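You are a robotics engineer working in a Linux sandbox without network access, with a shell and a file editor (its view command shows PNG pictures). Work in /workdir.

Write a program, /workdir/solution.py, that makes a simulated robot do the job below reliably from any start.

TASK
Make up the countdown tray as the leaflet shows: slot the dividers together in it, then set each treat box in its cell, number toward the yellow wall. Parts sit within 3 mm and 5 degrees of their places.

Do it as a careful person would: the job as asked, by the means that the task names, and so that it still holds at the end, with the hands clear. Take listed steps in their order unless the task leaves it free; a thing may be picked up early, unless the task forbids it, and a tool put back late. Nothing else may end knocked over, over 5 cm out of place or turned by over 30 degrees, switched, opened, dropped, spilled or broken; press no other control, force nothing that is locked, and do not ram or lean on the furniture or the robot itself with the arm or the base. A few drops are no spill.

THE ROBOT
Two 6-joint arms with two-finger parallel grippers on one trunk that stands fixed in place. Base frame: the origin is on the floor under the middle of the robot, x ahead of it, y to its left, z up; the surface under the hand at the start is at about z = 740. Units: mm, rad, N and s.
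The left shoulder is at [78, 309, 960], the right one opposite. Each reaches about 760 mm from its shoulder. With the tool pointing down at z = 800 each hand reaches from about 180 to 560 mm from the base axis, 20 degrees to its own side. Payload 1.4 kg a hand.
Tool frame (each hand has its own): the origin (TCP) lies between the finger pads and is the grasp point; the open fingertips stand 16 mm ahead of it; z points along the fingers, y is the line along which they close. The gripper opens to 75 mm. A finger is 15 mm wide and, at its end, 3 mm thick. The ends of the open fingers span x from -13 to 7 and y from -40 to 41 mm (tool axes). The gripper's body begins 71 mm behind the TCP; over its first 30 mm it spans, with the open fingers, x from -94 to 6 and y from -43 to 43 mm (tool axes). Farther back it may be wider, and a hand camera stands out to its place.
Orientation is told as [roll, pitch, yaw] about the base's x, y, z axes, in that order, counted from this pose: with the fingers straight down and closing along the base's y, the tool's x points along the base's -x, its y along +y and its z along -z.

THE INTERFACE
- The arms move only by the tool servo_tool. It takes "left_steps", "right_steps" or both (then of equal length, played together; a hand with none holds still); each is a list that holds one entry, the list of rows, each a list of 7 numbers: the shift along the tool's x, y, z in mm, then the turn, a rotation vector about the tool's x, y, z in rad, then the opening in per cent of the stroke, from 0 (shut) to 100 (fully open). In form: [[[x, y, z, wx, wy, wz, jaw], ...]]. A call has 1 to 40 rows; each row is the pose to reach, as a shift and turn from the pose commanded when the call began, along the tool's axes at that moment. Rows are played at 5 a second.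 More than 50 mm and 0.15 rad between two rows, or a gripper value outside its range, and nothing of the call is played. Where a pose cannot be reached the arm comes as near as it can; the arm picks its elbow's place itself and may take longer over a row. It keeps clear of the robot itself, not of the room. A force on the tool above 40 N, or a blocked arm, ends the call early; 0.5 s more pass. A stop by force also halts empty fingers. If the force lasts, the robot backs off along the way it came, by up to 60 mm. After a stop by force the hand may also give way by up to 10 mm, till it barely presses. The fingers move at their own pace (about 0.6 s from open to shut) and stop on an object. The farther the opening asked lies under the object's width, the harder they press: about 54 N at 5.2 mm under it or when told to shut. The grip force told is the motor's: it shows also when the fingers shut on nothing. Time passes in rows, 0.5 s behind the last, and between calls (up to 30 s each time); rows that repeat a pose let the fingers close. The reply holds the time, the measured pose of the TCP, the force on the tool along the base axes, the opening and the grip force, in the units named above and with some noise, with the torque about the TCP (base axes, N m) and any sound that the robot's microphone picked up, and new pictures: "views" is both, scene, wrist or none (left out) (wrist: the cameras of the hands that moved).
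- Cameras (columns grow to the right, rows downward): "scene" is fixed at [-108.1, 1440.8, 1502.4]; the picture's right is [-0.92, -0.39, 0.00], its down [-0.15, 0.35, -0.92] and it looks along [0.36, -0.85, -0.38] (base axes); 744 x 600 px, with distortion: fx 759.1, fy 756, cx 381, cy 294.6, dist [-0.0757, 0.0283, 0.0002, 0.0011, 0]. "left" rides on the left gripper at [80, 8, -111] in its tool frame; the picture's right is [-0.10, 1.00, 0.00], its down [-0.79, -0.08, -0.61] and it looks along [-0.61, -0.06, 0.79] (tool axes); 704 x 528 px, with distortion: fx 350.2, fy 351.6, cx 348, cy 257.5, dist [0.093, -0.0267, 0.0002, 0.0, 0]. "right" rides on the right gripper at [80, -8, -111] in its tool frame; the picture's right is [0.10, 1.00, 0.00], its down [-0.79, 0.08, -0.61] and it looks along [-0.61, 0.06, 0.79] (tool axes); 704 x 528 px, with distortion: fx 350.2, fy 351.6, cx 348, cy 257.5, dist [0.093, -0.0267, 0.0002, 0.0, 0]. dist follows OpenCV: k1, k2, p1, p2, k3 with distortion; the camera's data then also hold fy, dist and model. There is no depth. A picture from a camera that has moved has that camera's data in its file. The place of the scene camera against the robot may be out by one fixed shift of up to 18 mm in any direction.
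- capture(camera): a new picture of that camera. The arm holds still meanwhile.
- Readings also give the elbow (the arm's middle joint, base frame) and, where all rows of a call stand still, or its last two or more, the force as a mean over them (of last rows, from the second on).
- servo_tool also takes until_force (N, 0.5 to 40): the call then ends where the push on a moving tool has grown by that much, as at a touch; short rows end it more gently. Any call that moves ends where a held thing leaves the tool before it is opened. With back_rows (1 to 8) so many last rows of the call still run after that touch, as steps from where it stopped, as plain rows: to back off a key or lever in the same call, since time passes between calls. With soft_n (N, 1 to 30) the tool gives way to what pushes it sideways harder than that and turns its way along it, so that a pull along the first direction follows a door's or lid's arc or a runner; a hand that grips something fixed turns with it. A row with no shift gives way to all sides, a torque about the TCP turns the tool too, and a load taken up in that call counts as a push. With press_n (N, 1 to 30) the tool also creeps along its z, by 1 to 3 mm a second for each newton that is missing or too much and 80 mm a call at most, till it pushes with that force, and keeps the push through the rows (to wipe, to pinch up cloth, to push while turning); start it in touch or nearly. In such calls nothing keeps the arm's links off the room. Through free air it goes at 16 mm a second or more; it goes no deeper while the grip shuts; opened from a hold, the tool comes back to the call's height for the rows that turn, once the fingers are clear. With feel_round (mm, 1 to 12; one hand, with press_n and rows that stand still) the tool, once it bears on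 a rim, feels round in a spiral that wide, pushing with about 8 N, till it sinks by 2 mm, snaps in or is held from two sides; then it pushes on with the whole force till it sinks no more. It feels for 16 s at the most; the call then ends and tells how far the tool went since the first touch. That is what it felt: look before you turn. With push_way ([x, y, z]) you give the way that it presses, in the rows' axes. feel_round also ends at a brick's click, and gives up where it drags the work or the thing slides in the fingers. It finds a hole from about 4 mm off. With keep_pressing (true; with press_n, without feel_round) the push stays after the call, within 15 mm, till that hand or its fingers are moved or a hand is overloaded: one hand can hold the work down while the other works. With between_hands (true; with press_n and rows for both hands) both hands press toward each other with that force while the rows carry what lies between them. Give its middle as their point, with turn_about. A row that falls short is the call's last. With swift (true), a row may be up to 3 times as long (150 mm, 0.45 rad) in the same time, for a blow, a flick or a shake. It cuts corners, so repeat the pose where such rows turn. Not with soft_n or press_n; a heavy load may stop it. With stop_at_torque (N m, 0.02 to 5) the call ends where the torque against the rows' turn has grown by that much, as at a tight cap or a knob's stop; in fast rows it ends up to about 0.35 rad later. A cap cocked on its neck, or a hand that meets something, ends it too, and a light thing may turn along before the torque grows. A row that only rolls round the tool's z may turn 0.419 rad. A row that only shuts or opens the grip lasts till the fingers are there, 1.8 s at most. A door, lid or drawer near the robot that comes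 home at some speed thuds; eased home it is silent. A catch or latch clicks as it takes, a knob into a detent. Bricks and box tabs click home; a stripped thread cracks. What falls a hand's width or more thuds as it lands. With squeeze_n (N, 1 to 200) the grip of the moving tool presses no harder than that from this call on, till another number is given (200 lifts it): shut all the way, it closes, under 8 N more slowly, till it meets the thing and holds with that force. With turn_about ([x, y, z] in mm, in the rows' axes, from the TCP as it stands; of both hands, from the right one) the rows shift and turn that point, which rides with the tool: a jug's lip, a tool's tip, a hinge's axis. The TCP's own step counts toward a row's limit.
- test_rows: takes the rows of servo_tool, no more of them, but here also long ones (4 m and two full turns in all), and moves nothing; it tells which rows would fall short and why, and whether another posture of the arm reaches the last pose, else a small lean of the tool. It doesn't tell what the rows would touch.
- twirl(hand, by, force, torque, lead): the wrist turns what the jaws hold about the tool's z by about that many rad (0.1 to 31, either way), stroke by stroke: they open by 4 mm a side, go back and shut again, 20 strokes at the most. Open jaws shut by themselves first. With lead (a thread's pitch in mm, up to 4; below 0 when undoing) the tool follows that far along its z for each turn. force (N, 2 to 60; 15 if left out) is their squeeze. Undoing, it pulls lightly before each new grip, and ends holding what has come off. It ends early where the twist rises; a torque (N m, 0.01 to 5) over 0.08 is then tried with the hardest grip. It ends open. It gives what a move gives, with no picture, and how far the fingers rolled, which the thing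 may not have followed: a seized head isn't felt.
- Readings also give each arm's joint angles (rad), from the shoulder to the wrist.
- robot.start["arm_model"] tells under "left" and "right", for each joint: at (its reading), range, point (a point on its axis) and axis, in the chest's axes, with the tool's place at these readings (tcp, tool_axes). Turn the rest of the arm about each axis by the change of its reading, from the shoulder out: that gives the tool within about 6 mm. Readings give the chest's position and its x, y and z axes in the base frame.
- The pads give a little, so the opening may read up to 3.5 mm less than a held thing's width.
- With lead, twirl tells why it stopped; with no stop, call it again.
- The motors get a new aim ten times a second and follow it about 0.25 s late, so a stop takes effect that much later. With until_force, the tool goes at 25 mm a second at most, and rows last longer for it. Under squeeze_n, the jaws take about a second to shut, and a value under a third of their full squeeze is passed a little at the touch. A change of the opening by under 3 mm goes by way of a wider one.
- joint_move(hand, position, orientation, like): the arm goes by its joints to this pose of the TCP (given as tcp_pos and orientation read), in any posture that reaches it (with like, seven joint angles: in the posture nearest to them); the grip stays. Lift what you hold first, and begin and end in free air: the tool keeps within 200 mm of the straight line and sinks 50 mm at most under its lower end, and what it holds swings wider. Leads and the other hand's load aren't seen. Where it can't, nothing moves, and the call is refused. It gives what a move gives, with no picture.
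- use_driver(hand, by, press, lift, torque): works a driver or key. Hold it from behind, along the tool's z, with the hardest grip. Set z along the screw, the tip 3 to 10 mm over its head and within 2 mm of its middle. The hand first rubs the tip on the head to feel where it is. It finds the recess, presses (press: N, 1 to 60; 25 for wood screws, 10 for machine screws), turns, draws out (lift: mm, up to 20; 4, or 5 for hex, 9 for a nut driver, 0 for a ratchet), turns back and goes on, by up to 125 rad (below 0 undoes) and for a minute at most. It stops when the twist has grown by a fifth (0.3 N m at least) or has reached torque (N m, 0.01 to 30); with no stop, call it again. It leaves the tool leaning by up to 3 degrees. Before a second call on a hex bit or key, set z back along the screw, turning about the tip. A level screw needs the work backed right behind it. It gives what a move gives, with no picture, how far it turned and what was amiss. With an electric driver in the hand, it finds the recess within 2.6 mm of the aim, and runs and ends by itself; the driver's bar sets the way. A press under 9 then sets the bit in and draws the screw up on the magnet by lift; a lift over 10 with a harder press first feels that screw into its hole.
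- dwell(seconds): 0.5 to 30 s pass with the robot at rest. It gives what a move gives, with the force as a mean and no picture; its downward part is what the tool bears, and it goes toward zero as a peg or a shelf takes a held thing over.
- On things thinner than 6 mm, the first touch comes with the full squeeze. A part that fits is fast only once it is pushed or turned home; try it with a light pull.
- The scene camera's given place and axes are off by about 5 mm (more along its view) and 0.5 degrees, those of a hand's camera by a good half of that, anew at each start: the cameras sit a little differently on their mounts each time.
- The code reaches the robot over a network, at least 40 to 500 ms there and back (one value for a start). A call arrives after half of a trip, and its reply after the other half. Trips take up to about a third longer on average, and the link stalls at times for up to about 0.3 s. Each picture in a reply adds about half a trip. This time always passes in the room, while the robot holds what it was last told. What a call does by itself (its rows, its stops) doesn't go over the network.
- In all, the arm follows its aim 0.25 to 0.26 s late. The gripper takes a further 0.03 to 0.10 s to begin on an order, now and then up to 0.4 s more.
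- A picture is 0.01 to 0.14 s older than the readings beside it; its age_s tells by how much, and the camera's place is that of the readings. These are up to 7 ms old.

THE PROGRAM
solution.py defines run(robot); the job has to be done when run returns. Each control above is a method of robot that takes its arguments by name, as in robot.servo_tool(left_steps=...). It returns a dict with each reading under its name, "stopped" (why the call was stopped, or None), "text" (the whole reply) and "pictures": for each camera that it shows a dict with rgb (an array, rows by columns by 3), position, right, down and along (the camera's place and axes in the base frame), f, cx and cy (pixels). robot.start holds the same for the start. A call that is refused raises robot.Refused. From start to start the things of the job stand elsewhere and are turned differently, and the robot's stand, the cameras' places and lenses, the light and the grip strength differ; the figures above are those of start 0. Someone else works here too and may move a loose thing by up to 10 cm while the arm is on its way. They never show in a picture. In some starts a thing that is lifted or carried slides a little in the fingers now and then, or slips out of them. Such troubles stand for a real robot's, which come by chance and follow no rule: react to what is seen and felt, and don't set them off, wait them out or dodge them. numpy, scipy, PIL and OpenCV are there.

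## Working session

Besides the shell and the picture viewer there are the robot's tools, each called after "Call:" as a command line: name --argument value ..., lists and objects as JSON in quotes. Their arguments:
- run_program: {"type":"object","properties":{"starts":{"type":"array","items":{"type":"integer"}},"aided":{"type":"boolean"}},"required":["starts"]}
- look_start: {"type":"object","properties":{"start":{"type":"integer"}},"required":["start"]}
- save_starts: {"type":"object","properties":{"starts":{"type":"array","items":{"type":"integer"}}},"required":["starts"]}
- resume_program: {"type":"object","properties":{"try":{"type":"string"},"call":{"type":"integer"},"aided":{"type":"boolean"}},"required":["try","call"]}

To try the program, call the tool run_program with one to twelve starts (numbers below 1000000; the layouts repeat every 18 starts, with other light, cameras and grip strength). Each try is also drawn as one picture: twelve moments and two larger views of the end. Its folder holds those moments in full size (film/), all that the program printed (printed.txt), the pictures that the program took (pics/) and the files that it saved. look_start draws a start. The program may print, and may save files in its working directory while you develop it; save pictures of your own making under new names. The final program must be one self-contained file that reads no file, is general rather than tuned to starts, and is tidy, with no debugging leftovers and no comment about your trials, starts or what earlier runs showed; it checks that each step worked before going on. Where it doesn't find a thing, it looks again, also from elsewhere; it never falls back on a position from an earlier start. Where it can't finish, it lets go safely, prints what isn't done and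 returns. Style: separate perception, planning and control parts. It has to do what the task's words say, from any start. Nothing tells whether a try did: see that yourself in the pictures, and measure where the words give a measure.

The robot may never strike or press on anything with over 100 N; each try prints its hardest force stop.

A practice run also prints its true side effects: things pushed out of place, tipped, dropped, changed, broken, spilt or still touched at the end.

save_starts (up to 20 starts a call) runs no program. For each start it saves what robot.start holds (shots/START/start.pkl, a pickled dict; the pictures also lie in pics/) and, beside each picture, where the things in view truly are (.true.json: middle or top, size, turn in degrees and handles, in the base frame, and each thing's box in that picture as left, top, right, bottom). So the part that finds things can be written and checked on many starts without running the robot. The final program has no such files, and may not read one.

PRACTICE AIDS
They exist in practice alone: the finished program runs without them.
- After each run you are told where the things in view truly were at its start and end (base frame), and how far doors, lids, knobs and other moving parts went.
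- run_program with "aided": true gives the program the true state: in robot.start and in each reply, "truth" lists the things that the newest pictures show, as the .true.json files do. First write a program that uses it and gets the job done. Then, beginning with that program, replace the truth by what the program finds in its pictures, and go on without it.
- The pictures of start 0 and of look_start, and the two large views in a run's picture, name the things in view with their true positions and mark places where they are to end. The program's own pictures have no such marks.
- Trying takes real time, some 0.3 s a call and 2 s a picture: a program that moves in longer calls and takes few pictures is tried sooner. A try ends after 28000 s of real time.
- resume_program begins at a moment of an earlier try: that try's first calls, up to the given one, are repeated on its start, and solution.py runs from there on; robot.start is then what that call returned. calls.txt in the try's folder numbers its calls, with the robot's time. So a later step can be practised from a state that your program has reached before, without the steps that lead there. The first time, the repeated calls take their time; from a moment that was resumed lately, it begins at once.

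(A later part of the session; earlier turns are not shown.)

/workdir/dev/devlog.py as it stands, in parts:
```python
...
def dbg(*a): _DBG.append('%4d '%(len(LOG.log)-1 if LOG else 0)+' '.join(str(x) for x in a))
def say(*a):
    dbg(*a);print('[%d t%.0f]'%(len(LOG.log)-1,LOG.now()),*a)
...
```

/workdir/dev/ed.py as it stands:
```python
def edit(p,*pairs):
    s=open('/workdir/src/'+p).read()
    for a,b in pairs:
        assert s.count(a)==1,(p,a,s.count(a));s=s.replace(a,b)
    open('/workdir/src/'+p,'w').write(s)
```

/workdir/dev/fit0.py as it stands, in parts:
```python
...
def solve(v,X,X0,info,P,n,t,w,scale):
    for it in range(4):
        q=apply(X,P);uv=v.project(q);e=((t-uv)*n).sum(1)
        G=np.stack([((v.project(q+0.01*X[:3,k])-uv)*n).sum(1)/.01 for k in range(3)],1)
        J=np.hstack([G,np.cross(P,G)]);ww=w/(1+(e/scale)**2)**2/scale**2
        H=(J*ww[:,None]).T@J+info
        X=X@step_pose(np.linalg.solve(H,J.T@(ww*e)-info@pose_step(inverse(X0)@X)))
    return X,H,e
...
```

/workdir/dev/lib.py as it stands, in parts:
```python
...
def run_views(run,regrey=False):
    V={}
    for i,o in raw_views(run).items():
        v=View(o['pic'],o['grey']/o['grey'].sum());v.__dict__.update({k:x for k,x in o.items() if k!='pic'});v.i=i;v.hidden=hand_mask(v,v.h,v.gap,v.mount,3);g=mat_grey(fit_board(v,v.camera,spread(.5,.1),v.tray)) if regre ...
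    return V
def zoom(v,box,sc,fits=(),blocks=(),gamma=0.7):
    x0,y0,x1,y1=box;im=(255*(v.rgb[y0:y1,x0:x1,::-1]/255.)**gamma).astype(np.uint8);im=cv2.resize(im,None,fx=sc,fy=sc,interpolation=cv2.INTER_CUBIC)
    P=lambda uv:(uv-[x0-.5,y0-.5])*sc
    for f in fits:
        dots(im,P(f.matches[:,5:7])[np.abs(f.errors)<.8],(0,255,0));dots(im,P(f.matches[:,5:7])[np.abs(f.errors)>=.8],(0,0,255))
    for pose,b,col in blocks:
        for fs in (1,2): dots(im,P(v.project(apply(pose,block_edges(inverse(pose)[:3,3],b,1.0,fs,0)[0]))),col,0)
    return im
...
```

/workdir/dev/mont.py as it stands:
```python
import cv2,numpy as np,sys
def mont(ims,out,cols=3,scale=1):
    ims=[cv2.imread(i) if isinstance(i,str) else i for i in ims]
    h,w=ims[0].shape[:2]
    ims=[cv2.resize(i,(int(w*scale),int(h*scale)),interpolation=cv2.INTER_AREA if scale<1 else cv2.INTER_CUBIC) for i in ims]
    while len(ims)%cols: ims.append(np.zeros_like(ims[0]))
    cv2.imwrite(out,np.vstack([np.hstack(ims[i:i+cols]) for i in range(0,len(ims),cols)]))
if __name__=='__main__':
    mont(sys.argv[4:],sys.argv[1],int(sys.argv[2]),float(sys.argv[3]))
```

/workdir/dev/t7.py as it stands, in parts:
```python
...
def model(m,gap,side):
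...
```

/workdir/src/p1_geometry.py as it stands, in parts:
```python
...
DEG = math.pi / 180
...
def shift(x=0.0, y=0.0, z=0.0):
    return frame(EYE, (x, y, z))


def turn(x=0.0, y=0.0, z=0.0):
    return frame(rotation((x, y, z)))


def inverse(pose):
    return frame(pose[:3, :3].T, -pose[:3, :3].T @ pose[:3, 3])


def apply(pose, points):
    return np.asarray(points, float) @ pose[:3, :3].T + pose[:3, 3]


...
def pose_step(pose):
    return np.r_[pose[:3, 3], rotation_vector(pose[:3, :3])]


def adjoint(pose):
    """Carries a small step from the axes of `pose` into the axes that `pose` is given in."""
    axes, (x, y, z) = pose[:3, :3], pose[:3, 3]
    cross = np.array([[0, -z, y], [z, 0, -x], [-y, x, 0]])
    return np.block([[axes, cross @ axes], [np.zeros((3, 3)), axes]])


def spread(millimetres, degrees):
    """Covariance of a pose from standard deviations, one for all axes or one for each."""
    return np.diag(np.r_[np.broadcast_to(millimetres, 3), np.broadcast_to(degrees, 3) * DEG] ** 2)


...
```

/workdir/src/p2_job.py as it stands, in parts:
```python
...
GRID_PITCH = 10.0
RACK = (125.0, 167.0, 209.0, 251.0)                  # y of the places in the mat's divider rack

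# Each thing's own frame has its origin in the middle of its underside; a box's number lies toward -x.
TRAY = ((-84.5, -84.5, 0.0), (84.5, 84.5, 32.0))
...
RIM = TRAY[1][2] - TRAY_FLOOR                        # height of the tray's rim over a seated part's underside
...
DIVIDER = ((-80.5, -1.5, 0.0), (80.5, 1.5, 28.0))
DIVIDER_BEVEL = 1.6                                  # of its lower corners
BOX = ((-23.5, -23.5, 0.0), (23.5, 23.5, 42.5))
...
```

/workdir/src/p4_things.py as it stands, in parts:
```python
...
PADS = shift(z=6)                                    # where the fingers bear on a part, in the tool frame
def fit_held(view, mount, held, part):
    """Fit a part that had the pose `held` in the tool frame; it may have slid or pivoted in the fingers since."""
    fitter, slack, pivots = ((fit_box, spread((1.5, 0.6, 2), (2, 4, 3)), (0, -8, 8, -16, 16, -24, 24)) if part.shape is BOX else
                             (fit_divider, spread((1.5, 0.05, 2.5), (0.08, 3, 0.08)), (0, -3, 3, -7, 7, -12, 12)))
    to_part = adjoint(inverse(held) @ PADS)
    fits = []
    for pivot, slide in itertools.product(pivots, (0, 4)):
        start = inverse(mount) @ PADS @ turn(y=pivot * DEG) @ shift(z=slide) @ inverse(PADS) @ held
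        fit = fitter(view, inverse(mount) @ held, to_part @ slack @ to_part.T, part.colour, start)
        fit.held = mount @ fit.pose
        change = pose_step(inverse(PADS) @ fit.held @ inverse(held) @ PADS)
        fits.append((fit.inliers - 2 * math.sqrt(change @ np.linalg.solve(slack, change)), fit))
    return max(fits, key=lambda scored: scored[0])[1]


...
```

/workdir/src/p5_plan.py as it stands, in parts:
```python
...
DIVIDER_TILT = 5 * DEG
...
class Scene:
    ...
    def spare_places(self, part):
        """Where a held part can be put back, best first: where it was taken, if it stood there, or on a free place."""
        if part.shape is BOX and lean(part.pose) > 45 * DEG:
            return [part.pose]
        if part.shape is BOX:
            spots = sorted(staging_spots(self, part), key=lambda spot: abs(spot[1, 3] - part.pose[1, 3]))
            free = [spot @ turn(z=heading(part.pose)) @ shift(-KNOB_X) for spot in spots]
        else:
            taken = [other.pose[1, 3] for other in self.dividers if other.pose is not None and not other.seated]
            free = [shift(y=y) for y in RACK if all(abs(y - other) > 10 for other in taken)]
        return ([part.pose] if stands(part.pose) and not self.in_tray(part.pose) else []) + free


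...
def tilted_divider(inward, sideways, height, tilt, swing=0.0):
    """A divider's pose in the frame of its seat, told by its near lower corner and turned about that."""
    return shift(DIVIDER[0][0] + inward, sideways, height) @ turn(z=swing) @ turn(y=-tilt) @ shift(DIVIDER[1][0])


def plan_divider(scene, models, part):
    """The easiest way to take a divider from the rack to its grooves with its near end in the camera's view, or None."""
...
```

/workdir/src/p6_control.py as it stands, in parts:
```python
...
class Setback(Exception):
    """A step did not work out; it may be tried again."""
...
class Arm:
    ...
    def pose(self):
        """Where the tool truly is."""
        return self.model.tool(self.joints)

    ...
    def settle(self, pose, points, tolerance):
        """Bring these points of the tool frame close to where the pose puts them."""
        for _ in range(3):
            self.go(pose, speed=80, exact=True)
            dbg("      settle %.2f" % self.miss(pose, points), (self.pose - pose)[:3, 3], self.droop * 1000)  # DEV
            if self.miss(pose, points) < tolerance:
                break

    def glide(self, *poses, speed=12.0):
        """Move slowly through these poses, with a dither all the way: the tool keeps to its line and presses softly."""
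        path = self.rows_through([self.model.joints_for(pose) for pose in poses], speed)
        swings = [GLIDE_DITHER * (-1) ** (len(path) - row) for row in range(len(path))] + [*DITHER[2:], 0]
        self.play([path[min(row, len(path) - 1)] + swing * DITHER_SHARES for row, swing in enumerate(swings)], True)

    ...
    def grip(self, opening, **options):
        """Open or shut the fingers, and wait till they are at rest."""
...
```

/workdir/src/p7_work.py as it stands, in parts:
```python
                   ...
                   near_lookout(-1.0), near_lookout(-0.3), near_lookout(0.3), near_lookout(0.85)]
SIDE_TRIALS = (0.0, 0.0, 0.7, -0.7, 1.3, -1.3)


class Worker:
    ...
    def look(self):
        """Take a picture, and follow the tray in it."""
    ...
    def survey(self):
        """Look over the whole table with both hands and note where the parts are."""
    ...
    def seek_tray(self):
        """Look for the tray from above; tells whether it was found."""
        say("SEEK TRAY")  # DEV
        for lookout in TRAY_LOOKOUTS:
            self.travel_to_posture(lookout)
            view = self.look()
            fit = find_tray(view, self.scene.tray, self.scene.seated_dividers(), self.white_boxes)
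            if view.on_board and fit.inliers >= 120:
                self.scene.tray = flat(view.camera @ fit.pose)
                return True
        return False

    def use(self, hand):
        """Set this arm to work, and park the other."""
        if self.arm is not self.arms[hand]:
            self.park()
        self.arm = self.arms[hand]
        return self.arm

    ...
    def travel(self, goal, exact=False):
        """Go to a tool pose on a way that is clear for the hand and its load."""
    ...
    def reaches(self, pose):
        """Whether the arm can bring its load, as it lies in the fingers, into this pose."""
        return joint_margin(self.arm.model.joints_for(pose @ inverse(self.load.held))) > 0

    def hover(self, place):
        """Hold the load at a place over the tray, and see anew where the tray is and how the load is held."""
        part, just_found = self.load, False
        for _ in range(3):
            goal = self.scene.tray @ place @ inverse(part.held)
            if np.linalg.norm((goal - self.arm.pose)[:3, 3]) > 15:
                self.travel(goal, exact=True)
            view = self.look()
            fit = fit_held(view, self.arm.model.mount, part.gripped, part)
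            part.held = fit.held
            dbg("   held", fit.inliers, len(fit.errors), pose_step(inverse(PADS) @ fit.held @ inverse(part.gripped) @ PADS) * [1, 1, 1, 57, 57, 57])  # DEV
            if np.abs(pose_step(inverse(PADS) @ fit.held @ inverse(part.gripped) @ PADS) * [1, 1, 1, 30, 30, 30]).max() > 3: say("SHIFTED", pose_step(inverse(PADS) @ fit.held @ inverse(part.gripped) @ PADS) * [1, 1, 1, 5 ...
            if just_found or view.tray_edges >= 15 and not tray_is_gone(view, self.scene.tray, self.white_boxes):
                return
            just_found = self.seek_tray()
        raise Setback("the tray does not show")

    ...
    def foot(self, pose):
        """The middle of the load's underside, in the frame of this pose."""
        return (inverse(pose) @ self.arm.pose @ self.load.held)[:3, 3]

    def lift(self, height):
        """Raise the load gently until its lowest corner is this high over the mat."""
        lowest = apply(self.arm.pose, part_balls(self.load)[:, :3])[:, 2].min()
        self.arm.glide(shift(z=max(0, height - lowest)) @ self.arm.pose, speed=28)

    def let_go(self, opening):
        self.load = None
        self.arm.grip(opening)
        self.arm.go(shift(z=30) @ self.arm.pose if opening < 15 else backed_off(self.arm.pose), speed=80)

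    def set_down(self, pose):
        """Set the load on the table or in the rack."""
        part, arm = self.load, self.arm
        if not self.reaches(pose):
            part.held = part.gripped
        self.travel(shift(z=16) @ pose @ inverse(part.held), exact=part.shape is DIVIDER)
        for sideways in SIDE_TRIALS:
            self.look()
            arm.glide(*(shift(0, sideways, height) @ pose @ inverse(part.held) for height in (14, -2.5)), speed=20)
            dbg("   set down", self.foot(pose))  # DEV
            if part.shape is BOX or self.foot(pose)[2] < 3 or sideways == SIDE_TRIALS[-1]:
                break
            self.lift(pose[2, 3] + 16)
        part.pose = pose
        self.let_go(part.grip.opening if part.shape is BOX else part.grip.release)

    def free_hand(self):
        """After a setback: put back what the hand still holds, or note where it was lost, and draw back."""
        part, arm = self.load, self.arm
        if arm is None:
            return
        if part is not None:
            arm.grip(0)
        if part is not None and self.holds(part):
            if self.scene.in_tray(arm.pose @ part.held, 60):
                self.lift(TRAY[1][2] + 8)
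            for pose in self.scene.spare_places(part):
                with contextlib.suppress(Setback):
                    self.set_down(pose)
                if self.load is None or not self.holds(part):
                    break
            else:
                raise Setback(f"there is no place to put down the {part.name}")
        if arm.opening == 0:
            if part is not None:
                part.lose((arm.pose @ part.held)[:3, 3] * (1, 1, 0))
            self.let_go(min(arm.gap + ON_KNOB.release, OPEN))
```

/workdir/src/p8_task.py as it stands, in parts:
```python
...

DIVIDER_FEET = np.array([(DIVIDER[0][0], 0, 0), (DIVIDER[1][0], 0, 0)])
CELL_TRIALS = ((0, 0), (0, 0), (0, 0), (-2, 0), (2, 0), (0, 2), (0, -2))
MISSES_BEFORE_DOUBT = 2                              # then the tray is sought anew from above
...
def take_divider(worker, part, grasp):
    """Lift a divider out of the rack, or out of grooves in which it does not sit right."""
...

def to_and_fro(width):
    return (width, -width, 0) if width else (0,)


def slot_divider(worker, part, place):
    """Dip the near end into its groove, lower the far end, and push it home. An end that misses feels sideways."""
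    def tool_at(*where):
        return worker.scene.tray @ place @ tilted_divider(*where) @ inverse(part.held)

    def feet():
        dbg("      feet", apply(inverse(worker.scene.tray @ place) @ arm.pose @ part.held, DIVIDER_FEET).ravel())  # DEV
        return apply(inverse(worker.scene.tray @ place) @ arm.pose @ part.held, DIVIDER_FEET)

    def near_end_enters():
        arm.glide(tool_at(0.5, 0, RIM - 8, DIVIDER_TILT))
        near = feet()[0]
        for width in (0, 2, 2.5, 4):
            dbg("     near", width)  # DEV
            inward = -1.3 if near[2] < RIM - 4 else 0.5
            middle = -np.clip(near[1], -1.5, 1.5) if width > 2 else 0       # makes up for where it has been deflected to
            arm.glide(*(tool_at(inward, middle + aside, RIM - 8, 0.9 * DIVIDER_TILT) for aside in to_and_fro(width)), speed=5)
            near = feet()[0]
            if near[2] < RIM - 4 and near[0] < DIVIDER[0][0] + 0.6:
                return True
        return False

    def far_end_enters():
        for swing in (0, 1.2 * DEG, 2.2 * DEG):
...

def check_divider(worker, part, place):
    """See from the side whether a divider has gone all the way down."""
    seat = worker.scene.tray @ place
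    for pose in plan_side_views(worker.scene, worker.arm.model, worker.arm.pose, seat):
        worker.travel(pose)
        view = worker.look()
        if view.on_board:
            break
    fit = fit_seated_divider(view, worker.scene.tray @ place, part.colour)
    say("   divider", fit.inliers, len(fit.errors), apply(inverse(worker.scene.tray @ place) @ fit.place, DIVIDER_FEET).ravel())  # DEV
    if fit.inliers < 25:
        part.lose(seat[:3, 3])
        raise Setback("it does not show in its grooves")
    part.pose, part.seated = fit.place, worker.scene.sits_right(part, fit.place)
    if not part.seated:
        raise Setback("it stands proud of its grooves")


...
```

```bash
cd /workdir; grep -n "set down\|held\|gripped" runs/017_start123/debug.txt | head -30 | cut -c1-150; cat src/p4_see.py | sed -n 1,175p
```

```text
28:  23    gripped [-1.07  0.17 -0.36  0.29  0.17  0.02]
30:  26    held 54 54 [ 0.   -0.01  0.19  0.03 -0.94 -0.01]
52:  42    gripped [ 0.03  0.13  1.37  0.16 -0.06  0.03]
54:  45    held 54 54 [-0.   -0.01 -0.03  0.02 -0.65 -0.  ]
68:  53    held 54 54 [ 0.01 -0.    0.62  0.02  0.16 -0.01]
85:  65    held 53 53 [ 0.04  0.01  2.36  0.02 -1.05  0.  ]
99:  73    held 54 54 [ 0.04  0.01  2.41  0.02 -1.07  0.  ]
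113:  81    held 54 54 [ 0.04  0.01  2.39  0.02 -1.1   0.  ]
129:  93    set down [ 1.4   0.89 14.54]
131:  96    set down [ 1.81  1.54 14.31]
133:  99    set down [ 4.25  1.57 13.63]
135: 102    set down [ 3.57  1.22 13.69]
137: 105    set down [ 3.12  0.88 14.13]
139: 108    set down [ 3.21 -0.42  7.04]
149: 117    gripped [-0.41  0.11  0.42  0.1   0.17  0.02]
151: 120    held 46 46 [-0.14  0.01  3.01  0.01 -2.37  0.02]
173: 132    held 46 46 [-0.15  0.01  3.1   0.01 -2.5   0.02]
194: 146    held 46 46 [-0.15  0.02  3.2   0.01 -2.53  0.02]
217: 159    held 46 46 [-0.15  0.01  3.23  0.01 -2.78  0.02]
233: 168    held 46 47 [-0.15  0.02  3.32  0.01 -2.9   0.02]
261: 187    gripped [0.19 0.18 0.32 0.2  0.14 0.01]
263: 190    held 69 69 [-0.03 -0.   -0.51  0.02 -0.11  0.  ]
284: 206    gripped [-1.15  0.06  0.76  0.03 -0.02 -0.02]
286: 209    held 59 59 [ 0.04  0.02  1.45 -0.   -0.67  0.03]
306: 227    held 117 121 [ 0.28  0.09 -0.78  0.47 -0.13  0.35]
319: 240    held 104 106 [-0.41  0.14 -0.76 -0.85 -0.61 -1.  ]
333: 254    held 106 111 [-0.25 -0.13  0.07  0.31 -0.08  0.34]
348: 269    held 83 87 [ 1.26 -0.19 -0.12  0.53  0.49  4.12]
364: 285    held 112 117 [-1.41  0.04 -0.17  0.34 -0.1   0.78]
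379: 300    held 111 116 [ 0.45  0.   -0.29 -0.05  0.01  0.23]
# ======================================================================================
# Perception: matching known shapes to a picture
# ======================================================================================

class View:
    """One picture of a hand camera. `camera` is its pose in the board frame, once that is known."""

    def __init__(self, picture, cast):
        self.rgb, self.cast = picture["rgb"].astype(np.float32), cast
        self.size = np.array(self.rgb.shape[1::-1])
        self.focal = np.array([picture["f"], picture.get("fy", picture["f"])])
        self.centre = np.array([picture["cx"], picture["cy"]])
        self.distortion = np.array(picture.get("dist", np.zeros(5)), float)
        self.level = float(np.percentile(self.rgb[::4, ::4].sum(-1), 70))
        self.hidden = np.zeros(self.rgb.shape[:2], np.uint8)       # pixels that the hand covers
        self.camera = self.palette = self.labels = None
        self.on_board, self.tray_edges = False, 0                  # whether the mat was matched, and how much of the tray

    def project(self, points):
        """Pixels of points given in the camera's frame."""
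        plane = points[..., :2] / np.maximum(points[..., 2:], 1e-3)
        square = np.minimum((plane ** 2).sum(-1, keepdims=True), 3.0)
        k1, k2, p1, p2, k3 = self.distortion
        skew = 2 * plane * (plane @ [p2, p1])[..., None] + square * [p2, p1]
        return (plane * (1 + square * (k1 + square * (k2 + square * k3))) + skew) * self.focal + self.centre

    def rays(self, pixels):
        """Sight lines, in the camera's frame, of these pixels."""
        matrix = np.array([[self.focal[0], 0, self.centre[0]], [0, self.focal[1], self.centre[1]], [0, 0, 1]])
        plane = cv2.undistortPoints(np.asarray(pixels, float).reshape(-1, 1, 2), matrix, self.distortion).reshape(-1, 2)
        return np.c_[plane, np.ones(len(plane))]

    def inside(self, pixels, margin=2):
        """Which pixels lie in the picture and beside the hand."""
        nearest = np.clip(np.round(pixels), 0, self.size - 1).astype(int)
        return ((pixels >= margin) & (pixels <= self.size - 1 - margin)).all(-1) & (self.hidden[nearest[..., 1], nearest[..., 0]] == 0)

    def shows(self, points, margin=2):
        return (points[..., 2] > 20) & self.inside(self.project(points), margin)

    def balanced(self, colours):
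        """Colours without the camera's cast. Where red is overexposed, it is made up from green and blue."""
        even = colours / (3 * self.cast)
        even[..., 0] = np.maximum(even[..., 0], (colours[..., 0] > 248) * (1.8 * even[..., 1] - 0.8 * even[..., 2]))
        return even

    def sample(self, pixels, image=None):
        if not pixels.size:
            return np.zeros(pixels.shape[:-1] + (3,))
        places = pixels.reshape(len(pixels), -1, 2).astype(np.float32)
        values = cv2.remap(self.rgb if image is None else image, places, None, cv2.INTER_LINEAR, borderMode=cv2.BORDER_REPLICATE)
        return values.reshape(*pixels.shape[:-1], -1)


class Profiles:
    """Colours across a shape's edges. `pose` takes the shape's points into the camera's frame."""

    def __init__(self, view, pose, points, ways, reach):
        shown = view.shows(apply(pose, points), 4)
        self.view, self.points, self.ways, self.reach = view, points[shown], ways[shown], reach
        self.pixels = view.project(apply(pose, self.points))
        along = unit(view.project(apply(pose, self.points + 0.1 * self.ways)) - self.pixels)
        self.normals = along[:, ::-1] * [1, -1]
        across, beside = np.arange(-reach - 3, reach + 4), np.array([-1.5, 0, 1.5])
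        places = (self.pixels[:, None, None] + across[:, None, None] * self.normals[:, None, None]
                  + beside[:, None] * along[:, None, None])
        self.colours = view.sample(places).mean(2)
        self.light, self.even = self.colours.sum(-1), view.balanced(self.colours)
        self.warmth = (self.even[..., 0] - self.even[..., 2]) / (self.light + 10)

    def at(self, values, offset):
        """A profile's values `offset` pixels along the normal from each place that is searched."""
        return values[:, 3 + offset:values.shape[1] - 3 + offset]

    def slope(self, values):
        return self.at(values, 1) - self.at(values, -1) + 0.4 * (self.at(values, 2) - self.at(values, -2))

    def matches(self, strength, allowed, least, weight=1.0):
        """The strongest allowed peak of each profile, as rows of point, normal, pixel and weight."""
        peaks = (strength[:, 1:-1] >= strength[:, :-2]) & (strength[:, 1:-1] >= strength[:, 2:]) & allowed[:, 1:-1]
        nearness = 1 - 0.3 * (np.arange(1 - self.reach, self.reach) / self.reach) ** 2
        rows, best = np.arange(len(strength)), (strength[:, 1:-1] * peaks * nearness).argmax(1) + 1
        before, top, after = (strength[rows, best + step] for step in (-1, 0, 1))
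        offset = best - self.reach + np.clip((before - after) / np.minimum(2 * (before - 2 * top + after), -1e-6), -0.5, 0.5)
        pixels = self.pixels + self.normals * offset[:, None]
        found = peaks[rows, best - 1] & (top > least) & self.view.inside(pixels, 4)
        return np.c_[self.points, self.normals, pixels, np.broadcast_to(weight, len(rows))][found]


class Fit:
    """Pose of a shape in the camera's frame, fitted to its edges, starting from an expected pose.

    `find_edges(pose, reach)` gives the matches within `reach` pixels. Covariances are in the shape's axes.
    """

    def __init__(self, view, expected, covariance, find_edges, reaches, start=None):
        self.view, self.pose = view, expected if start is None else start
        prior = np.linalg.inv(covariance)
        for reach in reaches:
            self.matches = find_edges(self.pose, reach)
            scale = max(reach / 3, 0.7)
            for _ in range(3):
                self.errors, change = self._linearise()
                weights = self.matches[:, 7] / (1 + (self.errors / scale) ** 2) ** 2 / scale ** 2
                self.information = (change * weights[:, None]).T @ change
                pull = change.T @ (weights * self.errors) - prior @ pose_step(inverse(expected) @ self.pose)
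                self.pose = self.pose @ step_pose(np.linalg.solve(self.information + prior, pull))
        self.covariance = np.linalg.inv(self.information + prior)
        self.inliers = int((np.abs(self.errors) < 0.8).sum())
        self.share = self.inliers / max(len(self.errors), 1)

    def _linearise(self):
        points, normals, found = self.matches[:, :3], self.matches[:, 3:5], self.matches[:, 5:7]
        seen = apply(self.pose, points)
        pixels = self.view.project(seen)
        slopes = np.stack([((self.view.project(seen + 0.01 * axis) - pixels) * normals).sum(1) / 0.01
                           for axis in self.pose[:3, :3].T], 1)
        return ((found - pixels) * normals).sum(1), np.hstack([slopes, np.cross(points, slopes)])


def reaches_from(pixels):
    """Search widths that narrow down from this many pixels."""
    reaches = [int(min(max(pixels, 4), 45))]
    while reaches[-1] > 4:
        reaches.append(max(4, int(reaches[-1] * 0.6)))
    return reaches + [3, 3, 2]


def block_edges(eye, block, spacing, faces_seen=1, margin=1.5):
    """Points on those edges of a block that bound one face seen from `eye` (its outline) or two (its creases).

    On the outline the profiles' normals point into the block.
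    """
    bounds = np.array(block, float)
    seen = np.array([eye < bounds[0], eye > bounds[1]])
    points, ways = [np.zeros((0, 3))], [np.zeros((0, 3))]
    for axis, end_a, end_b in itertools.product(range(3), (0, 1), (0, 1)):
        a, b = (axis + 1) % 3, (axis + 2) % 3
        if int(seen[end_a, a]) + int(seen[end_b, b]) == faces_seen:
            line = bounds.copy()
            line[:, a], line[:, b] = bounds[end_a, a], bounds[end_b, b]
            if np.cross(line[1] - line[0], line[0] - eye) @ (bounds.mean(0) - line[0]) < 0:
                line = line[::-1]
            along, way = points_along(*line, spacing, min(margin, 0.3 * np.ptp(line[:, axis])))
            points.append(along)
            ways.append(way)
    return np.vstack(points), np.vstack(ways)


def join(lines):
    points, ways = zip(*lines)
    return np.vstack(points), np.vstack(ways)


# ---- The board: mat outline, tray outline and the mat's grid --------------------------

def _board_lines():
    (x0, y0, _), (x1, y1, _) = MAT
    ring = [(x0, y0, 0), (x0, y1, 0), (x1, y1, 0), (x1, y0, 0), (x0, y0, 0)]
    x0, y0, x1, y1 = x0 + GRID_PITCH, y0 + GRID_PITCH, x1 - GRID_PITCH, y1 - GRID_PITCH
    grid = ([points_along((x, y0, 0), (x, y1, 0), GRID_PITCH) for x in np.arange(x0, x1 + 1, GRID_PITCH)]
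            + [points_along((x0, y, 0), (x1, y, 0), GRID_PITCH) for y in np.arange(y0, y1 + 1, GRID_PITCH)])
    return join([points_along(a, b, 8, 3) for a, b in zip(ring, ring[1:])]), join(grid)


MAT_OUTLINE, MAT_GRID = _board_lines()
MAT_WARMTH = 0.06                                    # the grey mat stays below this, wood and card lie above


def mat_border_matches(view, pose, points, ways, reach):
    """Edges with the grey mat on one side and wood or card on the other."""
    across = Profiles(view, pose, points, ways, reach)
    on_mat = (across.at(across.warmth, -3) < MAT_WARMTH) & (across.at(across.light, -3) > 0.45 * view.level)
    on_wood = np.maximum(across.at(across.warmth, 2), across.at(across.warmth, 3)) > MAT_WARMTH + 0.015
    return across.matches(across.slope(across.even[..., 0] - across.even[..., 2]), on_mat & on_wood, 18, 0.2)
```

```bash
cd /workdir; cat > dev/t80.py <<'E'
exec(open('/workdir/dev/lib.py').read())
V=run_views('017_start123')
print([i for i in V if 15<i<125])
ims=[zoom(V[i],(150,0,560,330),1.6) for i in (20,92,107,113) if i in V]
mont(ims,'pics/a.png',2,1)
E
python dev/t80.py; grep -h "set down" runs/0*/debug.txt | awk '{print}' | wc -l;  grep -l "set down" runs/0*/debug.txt | wc -l
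```

```text
[16, 18, 20, 23, 26, 37, 39, 42, 45, 53, 63, 65, 73, 81, 92, 95, 98, 101, 104, 107, 112, 117, 120]
130
33
```

View /workdir/pics/a.png

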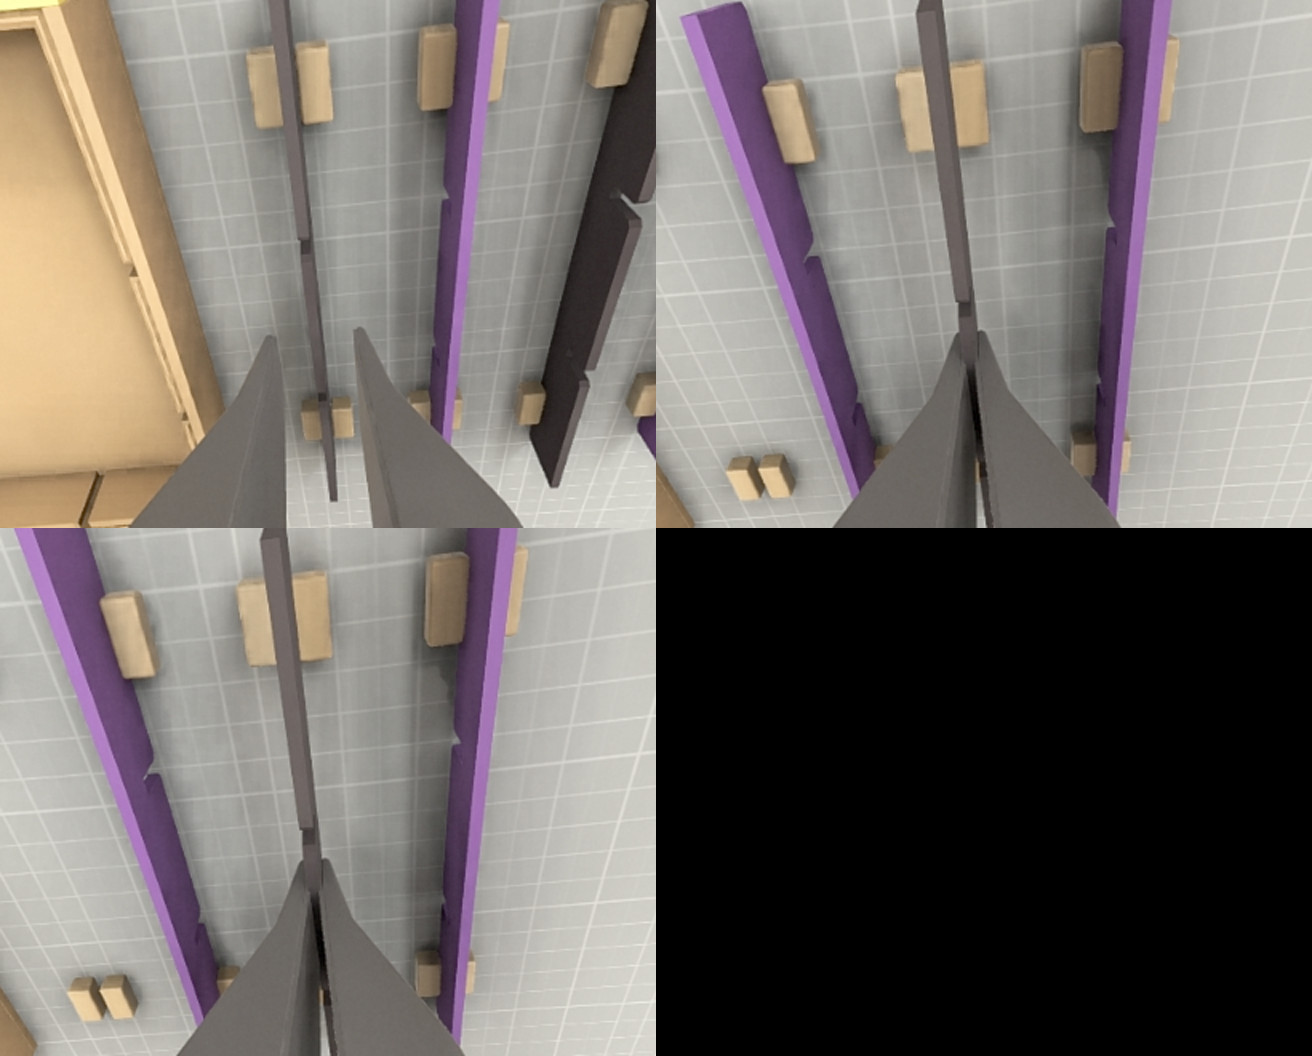

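```bash
cd /workdir; cat > /tmp/e.py <<'E'
import sys;sys.path.insert(0,'/workdir/dev')
from ed import edit
edit('p4_things.py',
('''    fitter, slack, pivots = ((fit_box, spread((1.5, 0.6, 2), (2, 4, 3)), (0, -8, 8, -16, 16, -24, 24)) if part.shape is BOX else
                             (fit_divider, spread((1.5, 0.05, 2.5), (0.08, 3, 0.08)), (0, -3, 3, -7, 7, -12, 12)))
''','''    if part.shape is BOX:
        fitter, slack, pivots, slides = fit_box, spread((1.5, 0.6, 2), (2, 4, 3)), (0, -8, 8, -16, 16, -24, 24), (0, 4, 10)
    else:
        fitter, slack, pivots, slides = fit_divider, spread((1.5, 0.05, 2.5), (0.08, 3, 0.08)), (0, -3, 3, -7, 7, -12, 12), (0, 4)
'''),
('itertools.product(pivots, (0, 4)):','itertools.product(pivots, slides):'),
('fit = fitter(view, inverse(mount) @ held, to_part','fit = fitter(view, inverse(mount) @ shift(z=max(slide - 4, 0)) @ held, to_part'))
edit('p7_work.py',
('''SIDE_TRIALS = (0.0, 0.0, 0.7, -0.7, 1.3, -1.3)
''','''RACK_FEELING = (1.5, 1.5, 2.5, 2.5, 3.5)             # how far to either side a divider feels for its slot, try by try


def to_and_fro(width):
    return (width, -width, 0) if width else (0,)
'''),
('''    def hover(self, place):
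''','''    def see_load(self):
        """Take a picture, and note from it how the load lies in the fingers."""
        part, view = self.load, self.look()
        part.held = fit_held(view, self.arm.model.mount, part.gripped, part)
        change = pose_step(inverse(PADS) @ part.held @ inverse(part.gripped) @ PADS) * [1, 1, 1, 57, 57, 57]  # DEV
        (say if np.abs(change * [1, 1, 1, 0.5, 0.5, 0.5]).max() > 3 else dbg)("   held", change)  # DEV
        return view

    def hover(self, place):
'''),
('''            view = self.look()
            fit = fit_held(view, self.arm.model.mount, part.gripped, part)
            part.held = fit.held
            dbg("   held", fit.inliers, len(fit.errors), pose_step(inverse(PADS) @ fit.held @ inverse(part.gripped) @ PADS) * [1, 1, 1, 57, 57, 57])  # DEV
            if np.abs(pose_step(inverse(PADS) @ fit.held @ inverse(part.gripped) @ PADS) * [1, 1, 1, 30, 30, 30]).max() > 3: say("SHIFTED", pose_step(inverse(PADS) @ fit.held @ inverse(part.gripped) @ PADS) * [1, 1, 1, 57, 57, 57])  # DEV
''','''            view = self.see_load()
'''),
('''        """Set the load on the table or in the rack."""
        part, arm = self.load, self.arm
        if not self.reaches(pose):
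            part.held = part.gripped
        self.travel(shift(z=16) @ pose @ inverse(part.held), exact=part.shape is DIVIDER)
        for sideways in SIDE_TRIALS:
            self.look()
            arm.glide(*(shift(0, sideways, height) @ pose @ inverse(part.held) for height in (14, -2.5)), speed=20)
            dbg("   set down", self.foot(pose))  # DEV
            if part.shape is BOX or self.foot(pose)[2] < 3 or sideways == SIDE_TRIALS[-1]:
                break
            self.lift(pose[2, 3] + 16)
        part.pose = pose
''','''        """Set the load on the table or in the rack."""
        def tool_at(height, aside=0.0):
            return shift(0, aside, height) @ pose @ inverse(part.held if self.reaches(pose) else part.gripped)

        part, arm = self.load, self.arm
        self.travel(tool_at(24), exact=part.shape is DIVIDER)
        self.see_load()
        if part.shape is BOX:
            arm.glide(tool_at(18), tool_at(-2.5), speed=20)
        for width in RACK_FEELING if part.shape is DIVIDER else ():
            arm.settle(tool_at(16), apply(part.held, DIVIDER_FEET), 0.9)
            dbg("   over rack", self.foot(pose))  # DEV
            arm.glide(tool_at(2))
            dbg("   on rack", self.foot(pose))  # DEV
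            if self.foot(pose)[2] > 6:
                arm.glide(*(tool_at(2, aside) for aside in to_and_fro(width)), speed=5)
            arm.glide(tool_at(-2.5))
            say("   in rack", self.foot(pose))  # DEV
            if self.foot(pose)[2] < 5 or width == RACK_FEELING[-1]:
                break
            self.lift(20)
            self.see_load()
        dbg("   set down", self.foot(pose))  # DEV
        part.pose = pose
'''))
edit('p4_things.py',
('''"""Fit a part that had the pose `held` in the tool frame; it may have slid or pivoted in the fingers since."""''','''"""The pose in the tool frame of a part that had the pose `held` there; it may have slid or pivoted since."""'''),
('''        fit.held = mount @ fit.pose
        change = pose_step(inverse(PADS) @ fit.held @ inverse(held) @ PADS)
        fits.append((fit.inliers - 2 * math.sqrt(change @ np.linalg.solve(slack, change)), fit))
    return max(fits, key=lambda scored: scored[0])[1]''','''        change = pose_step(inverse(PADS) @ mount @ fit.pose @ inverse(held) @ PADS)
        scored.append((fit.inliers - 2 * math.sqrt(change @ np.linalg.solve(slack, change)), mount @ fit.pose))
    return max(scored, key=lambda entry: entry[0])[1]'''),
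('''    to_part = adjoint(inverse(held) @ PADS)
    fits = []''','''    to_part = adjoint(inverse(held) @ PADS)
    scored = []'''))
edit('p8_task.py',
('''def to_and_fro(width):
    return (width, -width, 0) if width else (0,)


''',''),
('''DIVIDER_FEET = np.array([(DIVIDER[0][0], 0, 0), (DIVIDER[1][0], 0, 0)])
''',''))
edit('p2_job.py',
('''DIVIDER_BEVEL =''','''DIVIDER_FEET = np.array([(DIVIDER[0][0], 0, 0), (DIVIDER[1][0], 0, 0)])
DIVIDER_BEVEL ='''))
E
python /tmp/e.py; cat > dev/putback.py <<'E'


# ---- DEV ONLY: put each divider back twice
def make_up_tray(worker):
    worker.survey()
    for part in worker.scene.dividers*2:
        move = plan_divider(worker.scene, worker.models, part)
        say(part.name,move.hand)
        worker.use(move.hand)
        take_divider(worker, part, move.grasp)
        worker.hover(part.place @ turn(z=move.flip) @ tilted_divider(0.5, 0, RIM + 10, DIVIDER_TILT))
        worker.free_hand()
E
bash dev/build.sh dev/putback.py dev/devlog.py
```

```text
(no output)
```

Call:
run_program --starts '[123,120]' --aided true

```text
start 123: the program ran to its end; ended at 431 s after 190 calls; force stops 0; side effects: none; picture: runs/018_start123/film.png
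truly, at the start (base frame, mm): black divider middle [480.0, 220.0, 760.0], turned 0.0 degrees; purple divider middle [480.0, 262.0, 760.0], turned 0.0 degrees; black divider middle [480.0, 304.0, 760.0], turned 0.0 degrees; purple divider middle [480.0, 346.0, 760.0], turned 0.0 degrees; orange treat box middle [639.0, -297.0, 775.0], turned -173.0 degrees; white treat box middle [336.0, 155.0, 772.0], turned -14.0 degrees; green treat box middle [463.0, -195.0, 775.0], turned -47.0 degrees; purple treat box middle [373.0, -376.0, 772.0], turned -90.0 degrees; yellow treat box middle [507.0, 518.0, 769.0], turned 61.0 degrees; red treat box middle [585.0, -427.0, 769.0], turned 102.0 degrees; teal treat box middle [547.0, -127.0, 775.0], turned 66.0 degrees; pink treat box middle [641.0, 139.0, 775.0], turned 0.0 degrees; black treat box middle [437.0, -334.0, 775.0], turned -102.0 degrees
truly, at the end (base frame, mm): black divider middle [484.0, 220.0, 760.0], turned 0.0 degrees; purple divider middle [485.0, 262.0, 760.0], turned 0.0 degrees; black divider middle [486.0, 304.0, 760.0], turned 0.0 degrees; purple divider middle [484.0, 346.0, 760.0], turned 0.0 degrees; orange treat box middle [639.0, -297.0, 775.0], turned -173.0 degrees; white treat box middle [336.0, 155.0, 772.0], turned -14.0 degrees; green treat box middle [463.0, -195.0, 775.0], turned -47.0 degrees; purple treat box middle [373.0, -377.0, 772.0], turned -90.0 degrees; yellow treat box middle [507.0, 518.0, 769.0], turned 61.0 degrees; red treat box middle [585.0, -427.0, 769.0], turned 102.0 degrees; teal treat box middle [547.0, -127.0, 775.0], turned 66.0 degrees; pink treat box middle [641.0, 139.0, 775.0], turned 0.0 degrees; black treat box middle [437.0, -334.0, 775.0], turned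 -102.0 degrees
[18 t24] black divider left
[34 t72]    in rack [ 1.74 -1.55  7.55]
[41 t90]    in rack [ 1.87 -0.68  7.88]
[47 t107]    in rack [ 2.22 -0.89  7.89]
[53 t123]    in rack [ 1.07 -1.11  7.27]
[60 t141]    in rack [ 2.15 -0.24  0.15]
[62 t143] black divider left
[78 t183]    in rack [ 1.63 -0.09  2.22]
[80 t185] purple divider left
[96 t221]    in rack [ 3.22 -0.41  3.47]
[98 t223] purple divider left
[115 t263]    in rack [1.66 0.18 0.56]
[117 t265] black divider left
[132 t303]    in rack [ 1.18 -0.61  0.57]
[134 t305] black divider left
[150 t345]    in rack [2.51 0.1  1.44]
[152 t347] purple divider left
[168 t384]    in rack [ 1.13 -0.62  0.61]
[170 t386] purple divider left
[187 t426]    in rack [ 1.18 -0.18  0.33]
Not in place: black divider, black divider, purple divider, purple divider, green treat box, white treat box, orange treat box, red treat box, yellow treat box, purple treat box, black treat box, pink treat box, teal treat box.
real 653 cpu 26 calls 191 pics 44

start 120: the program ran to its end; ended at 456 s after 193 calls; force stops 0; side effects: none; picture: runs/018_start120/film.png
truly, at the start (base frame, mm): black divider middle [480.0, 170.0, 760.0], turned 0.0 degrees; purple divider middle [480.0, 212.0, 760.0], turned 0.0 degrees; black divider middle [480.0, 254.0, 760.0], turned 0.0 degrees; purple divider middle [480.0, 296.0, 760.0], turned 0.0 degrees; orange treat box middle [564.0, -394.0, 775.0], turned 5.0 degrees; white treat box middle [610.0, 419.0, 772.0], turned -134.0 degrees; green treat box middle [633.0, -14.0, 775.0], turned -101.0 degrees; purple treat box middle [232.0, -221.0, 769.0], turned -65.0 degrees; yellow treat box middle [344.0, 252.0, 772.0], turned -174.0 degrees; red treat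 box middle [441.0, -231.0, 775.0], turned 123.0 degrees; teal treat box middle [476.0, -87.0, 775.0], turned -110.0 degrees; pink treat box middle [375.0, 359.0, 775.0], turned -8.0 degrees; black treat box middle [532.0, -207.0, 775.0], turned -85.0 degrees; countdown tray middle [480.0, 45.0, 762.0], turned -90.0 degrees; countdown project board middle [515.0, -5.0, 747.0], turned -90.0 degrees
truly, at the end (base frame, mm): black divider middle [480.0, 169.0, 760.0], turned 0.0 degrees; purple divider middle [482.0, 225.0, 754.0], turned 0.0 degrees; black divider middle [485.0, 254.0, 760.0], turned 0.0 degrees; purple divider middle [482.0, 296.0, 760.0], turned 0.0 degrees; orange treat box middle [564.0, -394.0, 775.0], turned 5.0 degrees; white treat box middle [610.0, 419.0, 772.0], turned -134.0 degrees; green treat box middle [633.0, -14.0, 775.0], turned -101.0 degrees; purple treat box middle [232.0, -221.0, 769.0], turned -65.0 degrees; yellow treat box middle [343.0, 252.0, 772.0], turned -175.0 degrees; red treat box middle [441.0, -231.0, 775.0], turned 123.0 degrees; teal treat box middle [476.0, -87.0, 775.0], turned -110.0 degrees; pink treat box middle [375.0, 359.0, 775.0], turned -8.0 degrees; black treat box middle [532.0, -207.0, 775.0], turned -85.0 degrees
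[18 t22] black divider left
[34 t70]    in rack [ 1.69 -1.07  7.8 ]
[41 t87]    in rack [ 0.23 -0.8  -0.08]
[43 t89] black divider left
[60 t132]    in rack [ 1.67 -0.13  0.76]
[62 t134] purple divider left
[78 t172]    in rack [ 1.72 -0.34  7.92]
[86 t193]    in rack [ 0.76 -0.48  7.42]
[93 t212]    in rack [ 1.33 -0.47  7.91]
[99 t228]    in rack [ 1.76 -0.97  7.81]
[107 t251]    in rack [ 1.8  -1.05  7.56]
[109 t254] purple divider left
[126 t294]    in rack [ 1.96 -0.42  8.42]
[132 t310]    in rack [ 1.6  -0.95  8.3 ]
[138 t326]    in rack [ 2.34 -0.13  8.06]
[143 t338]    in rack [1.29 0.63 0.64]
[145 t341] black divider left
[163 t386]    in rack [ 0.63 -1.49  7.34]
[169 t401]    in rack [0.84 0.56 0.37]
[171 t403] black divider left
[188 t446]    in rack [2.56 0.01 0.75]
[190 t448] purple divider left
Stopped: it is not where it was seen.
Not in place: black divider, black divider, purple divider, purple divider, green treat box, white treat box, orange treat box, red treat box, yellow treat box, purple treat box, black treat box, pink treat box, teal treat box.
real 699 cpu 26 calls 194 pics 42
```

```bash
cd /workdir; grep -h "over rack\|on rack\|in rack\|held\|divider" runs/018_start120/debug.txt | cut -c1-110 | sed -n 1,90p
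```

```text
  18 black divider left
  26    held [-0.04 -0.01  0.15  0.01 -0.11 -0.02]
  30    held [-0.   -0.    0.05  0.   -0.11 -0.  ]
  31    over rack [ 0.55 -0.23 15.68]
  32    on rack [ 1.57 -1.02  8.01]
  34    in rack [ 1.69 -1.07  7.8 ]
  36    held [-0.01 -0.    0.03 -0.   -0.05 -0.01]
  39    over rack [-0.77  1.01 15.12]
  40    on rack [ 0.34 -0.57  3.54]
  41    in rack [ 0.23 -0.8  -0.08]
  43 black divider left
  51    held [-0.01 -0.01 -0.33  0.   -0.22 -0.01]
  55    held [ 0.   -0.01 -0.44  0.   -0.23 -0.01]
  58    over rack [ 0.22 -0.23 16.35]
  59    on rack [ 0.8  -0.65  3.65]
  60    in rack [ 1.67 -0.13  0.76]
  62 purple divider left
  70    held [-0.05 -0.02 -0.03  0.03 -0.16 -0.03]
  74    held [-0.03 -0.01 -0.07  0.03 -0.15 -0.03]
  75    over rack [ 0.34  0.37 17.32]
  76    on rack [0.03 1.   8.33]
  78    in rack [ 1.72 -0.34  7.92]
  80    held [-0.04 -0.01  0.11  0.03 -0.08 -0.03]
  83    over rack [-0.02  0.2  16.3 ]
  84    on rack [ 0.49 -0.08  7.94]
  86    in rack [ 0.76 -0.48  7.42]
  88    held [-0.05 -0.01  0.1   0.03 -0.07 -0.03]
  90    over rack [ 0.55  0.01 16.7 ]
  91    on rack [ 1.1  -0.44  8.19]
  93    in rack [ 1.33 -0.47  7.91]
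  95    held [-0.05 -0.01  0.19  0.03  0.03 -0.03]
  96    over rack [ 0.1  -0.18 16.18]
  97    on rack [ 1.54 -0.58  8.1 ]
  99    in rack [ 1.76 -0.97  7.81]
 101    held [-0.04 -0.01 -0.03  0.03  0.05 -0.03]
 104    over rack [-0.65  0.43 16.08]
 105    on rack [ 1.13 -1.43  8.16]
 107    in rack [ 1.8  -1.05  7.56]
 109 purple divider left
 117    held [ 0.04 -0.01 -0.16  0.01  0.   -0.04]
 121    held [ 0.02 -0.   -0.2   0.01 -0.08 -0.03]
 123    over rack [-0.02  0.01 15.84]
 124    on rack [ 1.48 -0.39  8.75]
 126    in rack [ 1.96 -0.42  8.42]
 128    held [ 0.02 -0.01 -0.27  0.01 -0.   -0.03]
 129    over rack [ 0.13 -0.62 16.69]
 130    on rack [ 0.37 -0.55  8.08]
 132    in rack [ 1.6  -0.95  8.3 ]
 134    held [ 0.02 -0.   -0.28  0.01  0.07 -0.03]
 135    over rack [-0.06 -0.25 15.86]
 136    on rack [ 1.52 -1.48  8.36]
 138    in rack [ 2.34 -0.13  8.06]
 140    held [ 0.02 -0.01 -0.29  0.01  0.14 -0.03]
 141    over rack [ 0.2  -0.47 15.09]
 142    on rack [-0.64  0.3   1.95]
 143    in rack [1.29 0.63 0.64]
 145 black divider left
 154    held [-0.   -0.01 -0.09  0.01 -0.09 -0.03]
 158    held [-0.03 -0.    0.3   0.01 -0.08 -0.  ]
 160    over rack [-0.66 -0.07 16.03]
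 161    on rack [ 0.49 -0.68  7.89]
 163    in rack [ 0.63 -1.49  7.34]
 165    held [-0.03 -0.    0.3   0.01 -0.02 -0.01]
 167    over rack [-0.2   0.56 15.43]
 168    on rack [-0.63  0.13  2.25]
 169    in rack [0.84 0.56 0.37]
 171 black divider left
 179    held [ 0.   -0.01 -0.32  0.01 -0.11 -0.02]
 183    held [-0.   -0.01 -0.42  0.   -0.07 -0.01]
 186    over rack [-1.28  0.04 15.35]
 187    on rack [1.45 0.25 4.27]
 188    in rack [2.56 0.01 0.75]
 190 purple divider left
```

```bash
cd /workdir; python - <<'E'
import re
s=open('src/p7_work.py').read()
a=s.index('    def set_down(self, pose):');b=s.index('    def free_hand(self):')
s=s[:a]+'''    def slot(self, seat, rim):
        """Bring the held divider to its seat between guides of height `rim`; tells whether it went in.

        The near end is dipped in first, then the far end is lowered. An end that misses feels sideways.
        """
        def tool_at(*where):
            return seat @ tilted_divider(*where) @ inverse(part.held)

        def feet():
            dbg("      feet", apply(inverse(seat) @ arm.pose @ part.held, DIVIDER_FEET).ravel())  # DEV
            return apply(inverse(seat) @ arm.pose @ part.held, DIVIDER_FEET)

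        def near_end_enters():
            arm.glide(tool_at(0.5, 0, rim - 8, DIVIDER_TILT))
            near = feet()[0]
            for width in (0, 2, 2.5, 4):
                dbg("     near", width)  # DEV
                inward = -1.3 if near[2] < rim - 4 else 0.5
                middle = -np.clip(near[1], -1.5, 1.5) if width > 2 else 0       # makes up for where it has been deflected to
                arm.glide(*(tool_at(inward, middle + aside, rim - 8, 0.9 * DIVIDER_TILT) for aside in to_and_fro(width)), speed=5)
                near = feet()[0]
                if near[2] < rim - 4 and (rim == RACK_HEIGHT or near[0] < DIVIDER[0][0] + 0.6):
                    return True
            return False

        def far_end_enters():
            for swing in (0, 1.2 * DEG, 2.2 * DEG):
                dbg("     far", swing / DEG)  # DEV
                arm.glide(*(tool_at(-1.3, 0, rim - 12, 1.4 * DEG, angle) for angle in to_and_fro(swing)), speed=3 if swing else 10)
                if feet()[1, 2] < rim - 4:
                    return True
            return False

        part, arm = self.load, self.arm
        arm.settle(tool_at(0.5, 0, rim + 4, DIVIDER_TILT), apply(part.held, DIVIDER_FEET), 0.9)
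        feet()  # DEV
        if not (near_end_enters() and far_end_enters()):
            return False
        arm.glide(tool_at(0, 0, -2.5, 0))
        return feet()[:, 2].max() < 10

    def set_down(self, pose):
        """Set the load on the table or in the rack."""
        def tool_at(height):
            return shift(z=height) @ pose @ inverse(part.held if self.reaches(pose) else part.gripped)

        part = self.load
        self.travel(tool_at(24), exact=part.shape is DIVIDER)
        self.see_load()
        for _ in range(SLOT_TRIES if part.shape is DIVIDER else 0):
            if self.slot(pose, RACK_HEIGHT):
                say("   in rack", self.foot(pose))  # DEV
                break
            say("   missed rack")  # DEV
            self.lift(RACK_HEIGHT + 12)
            self.see_load()
        else:
            self.arm.glide(tool_at(18), tool_at(-2.5), speed=20)
        dbg("   set down", self.foot(pose))  # DEV
        part.pose = pose
        self.let_go(part.grip.opening if part.shape is BOX else part.grip.release)

'''+s[b:]
s=re.sub(r'RACK_FEELING = .*\n','SLOT_TRIES = 5\n',s)
open('src/p7_work.py','w').write(s)
s=open('src/p8_task.py').read()
a=s.index('def slot_divider(');b=s.index('def check_divider(')
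s=s[:a]+'''def slot_divider(worker, part, place):
    """Slot the held divider into the tray; if it misses its grooves, lift it and aim anew."""
    for misses in range(SLOT_TRIES):
        if misses == MISSES_BEFORE_DOUBT:
            worker.seek_tray()
        worker.hover(place @ tilted_divider(0.5, 0, RIM + 10, DIVIDER_TILT))
        if not worker.reaches(worker.scene.tray @ place):
            raise Setback("it has turned too far in the fingers")
        if worker.slot(worker.scene.tray @ place, RIM):
            return
        say("   missed")  # DEV
        worker.lift(TRAY[1][2] + 6)
    raise Setback("it does not enter its grooves")


'''+s[b:]
open('src/p8_task.py','w').write(s)
s=open('src/p2_job.py').read()
s=s.replace("# y of the places in the mat's divider rack\n","# y of the places in the mat's divider rack\nRACK_HEIGHT = 8.0\n")
open('src/p2_job.py','w').write(s)
E
bash dev/build.sh dev/putback.py dev/devlog.py
```

```text
(no output)
```

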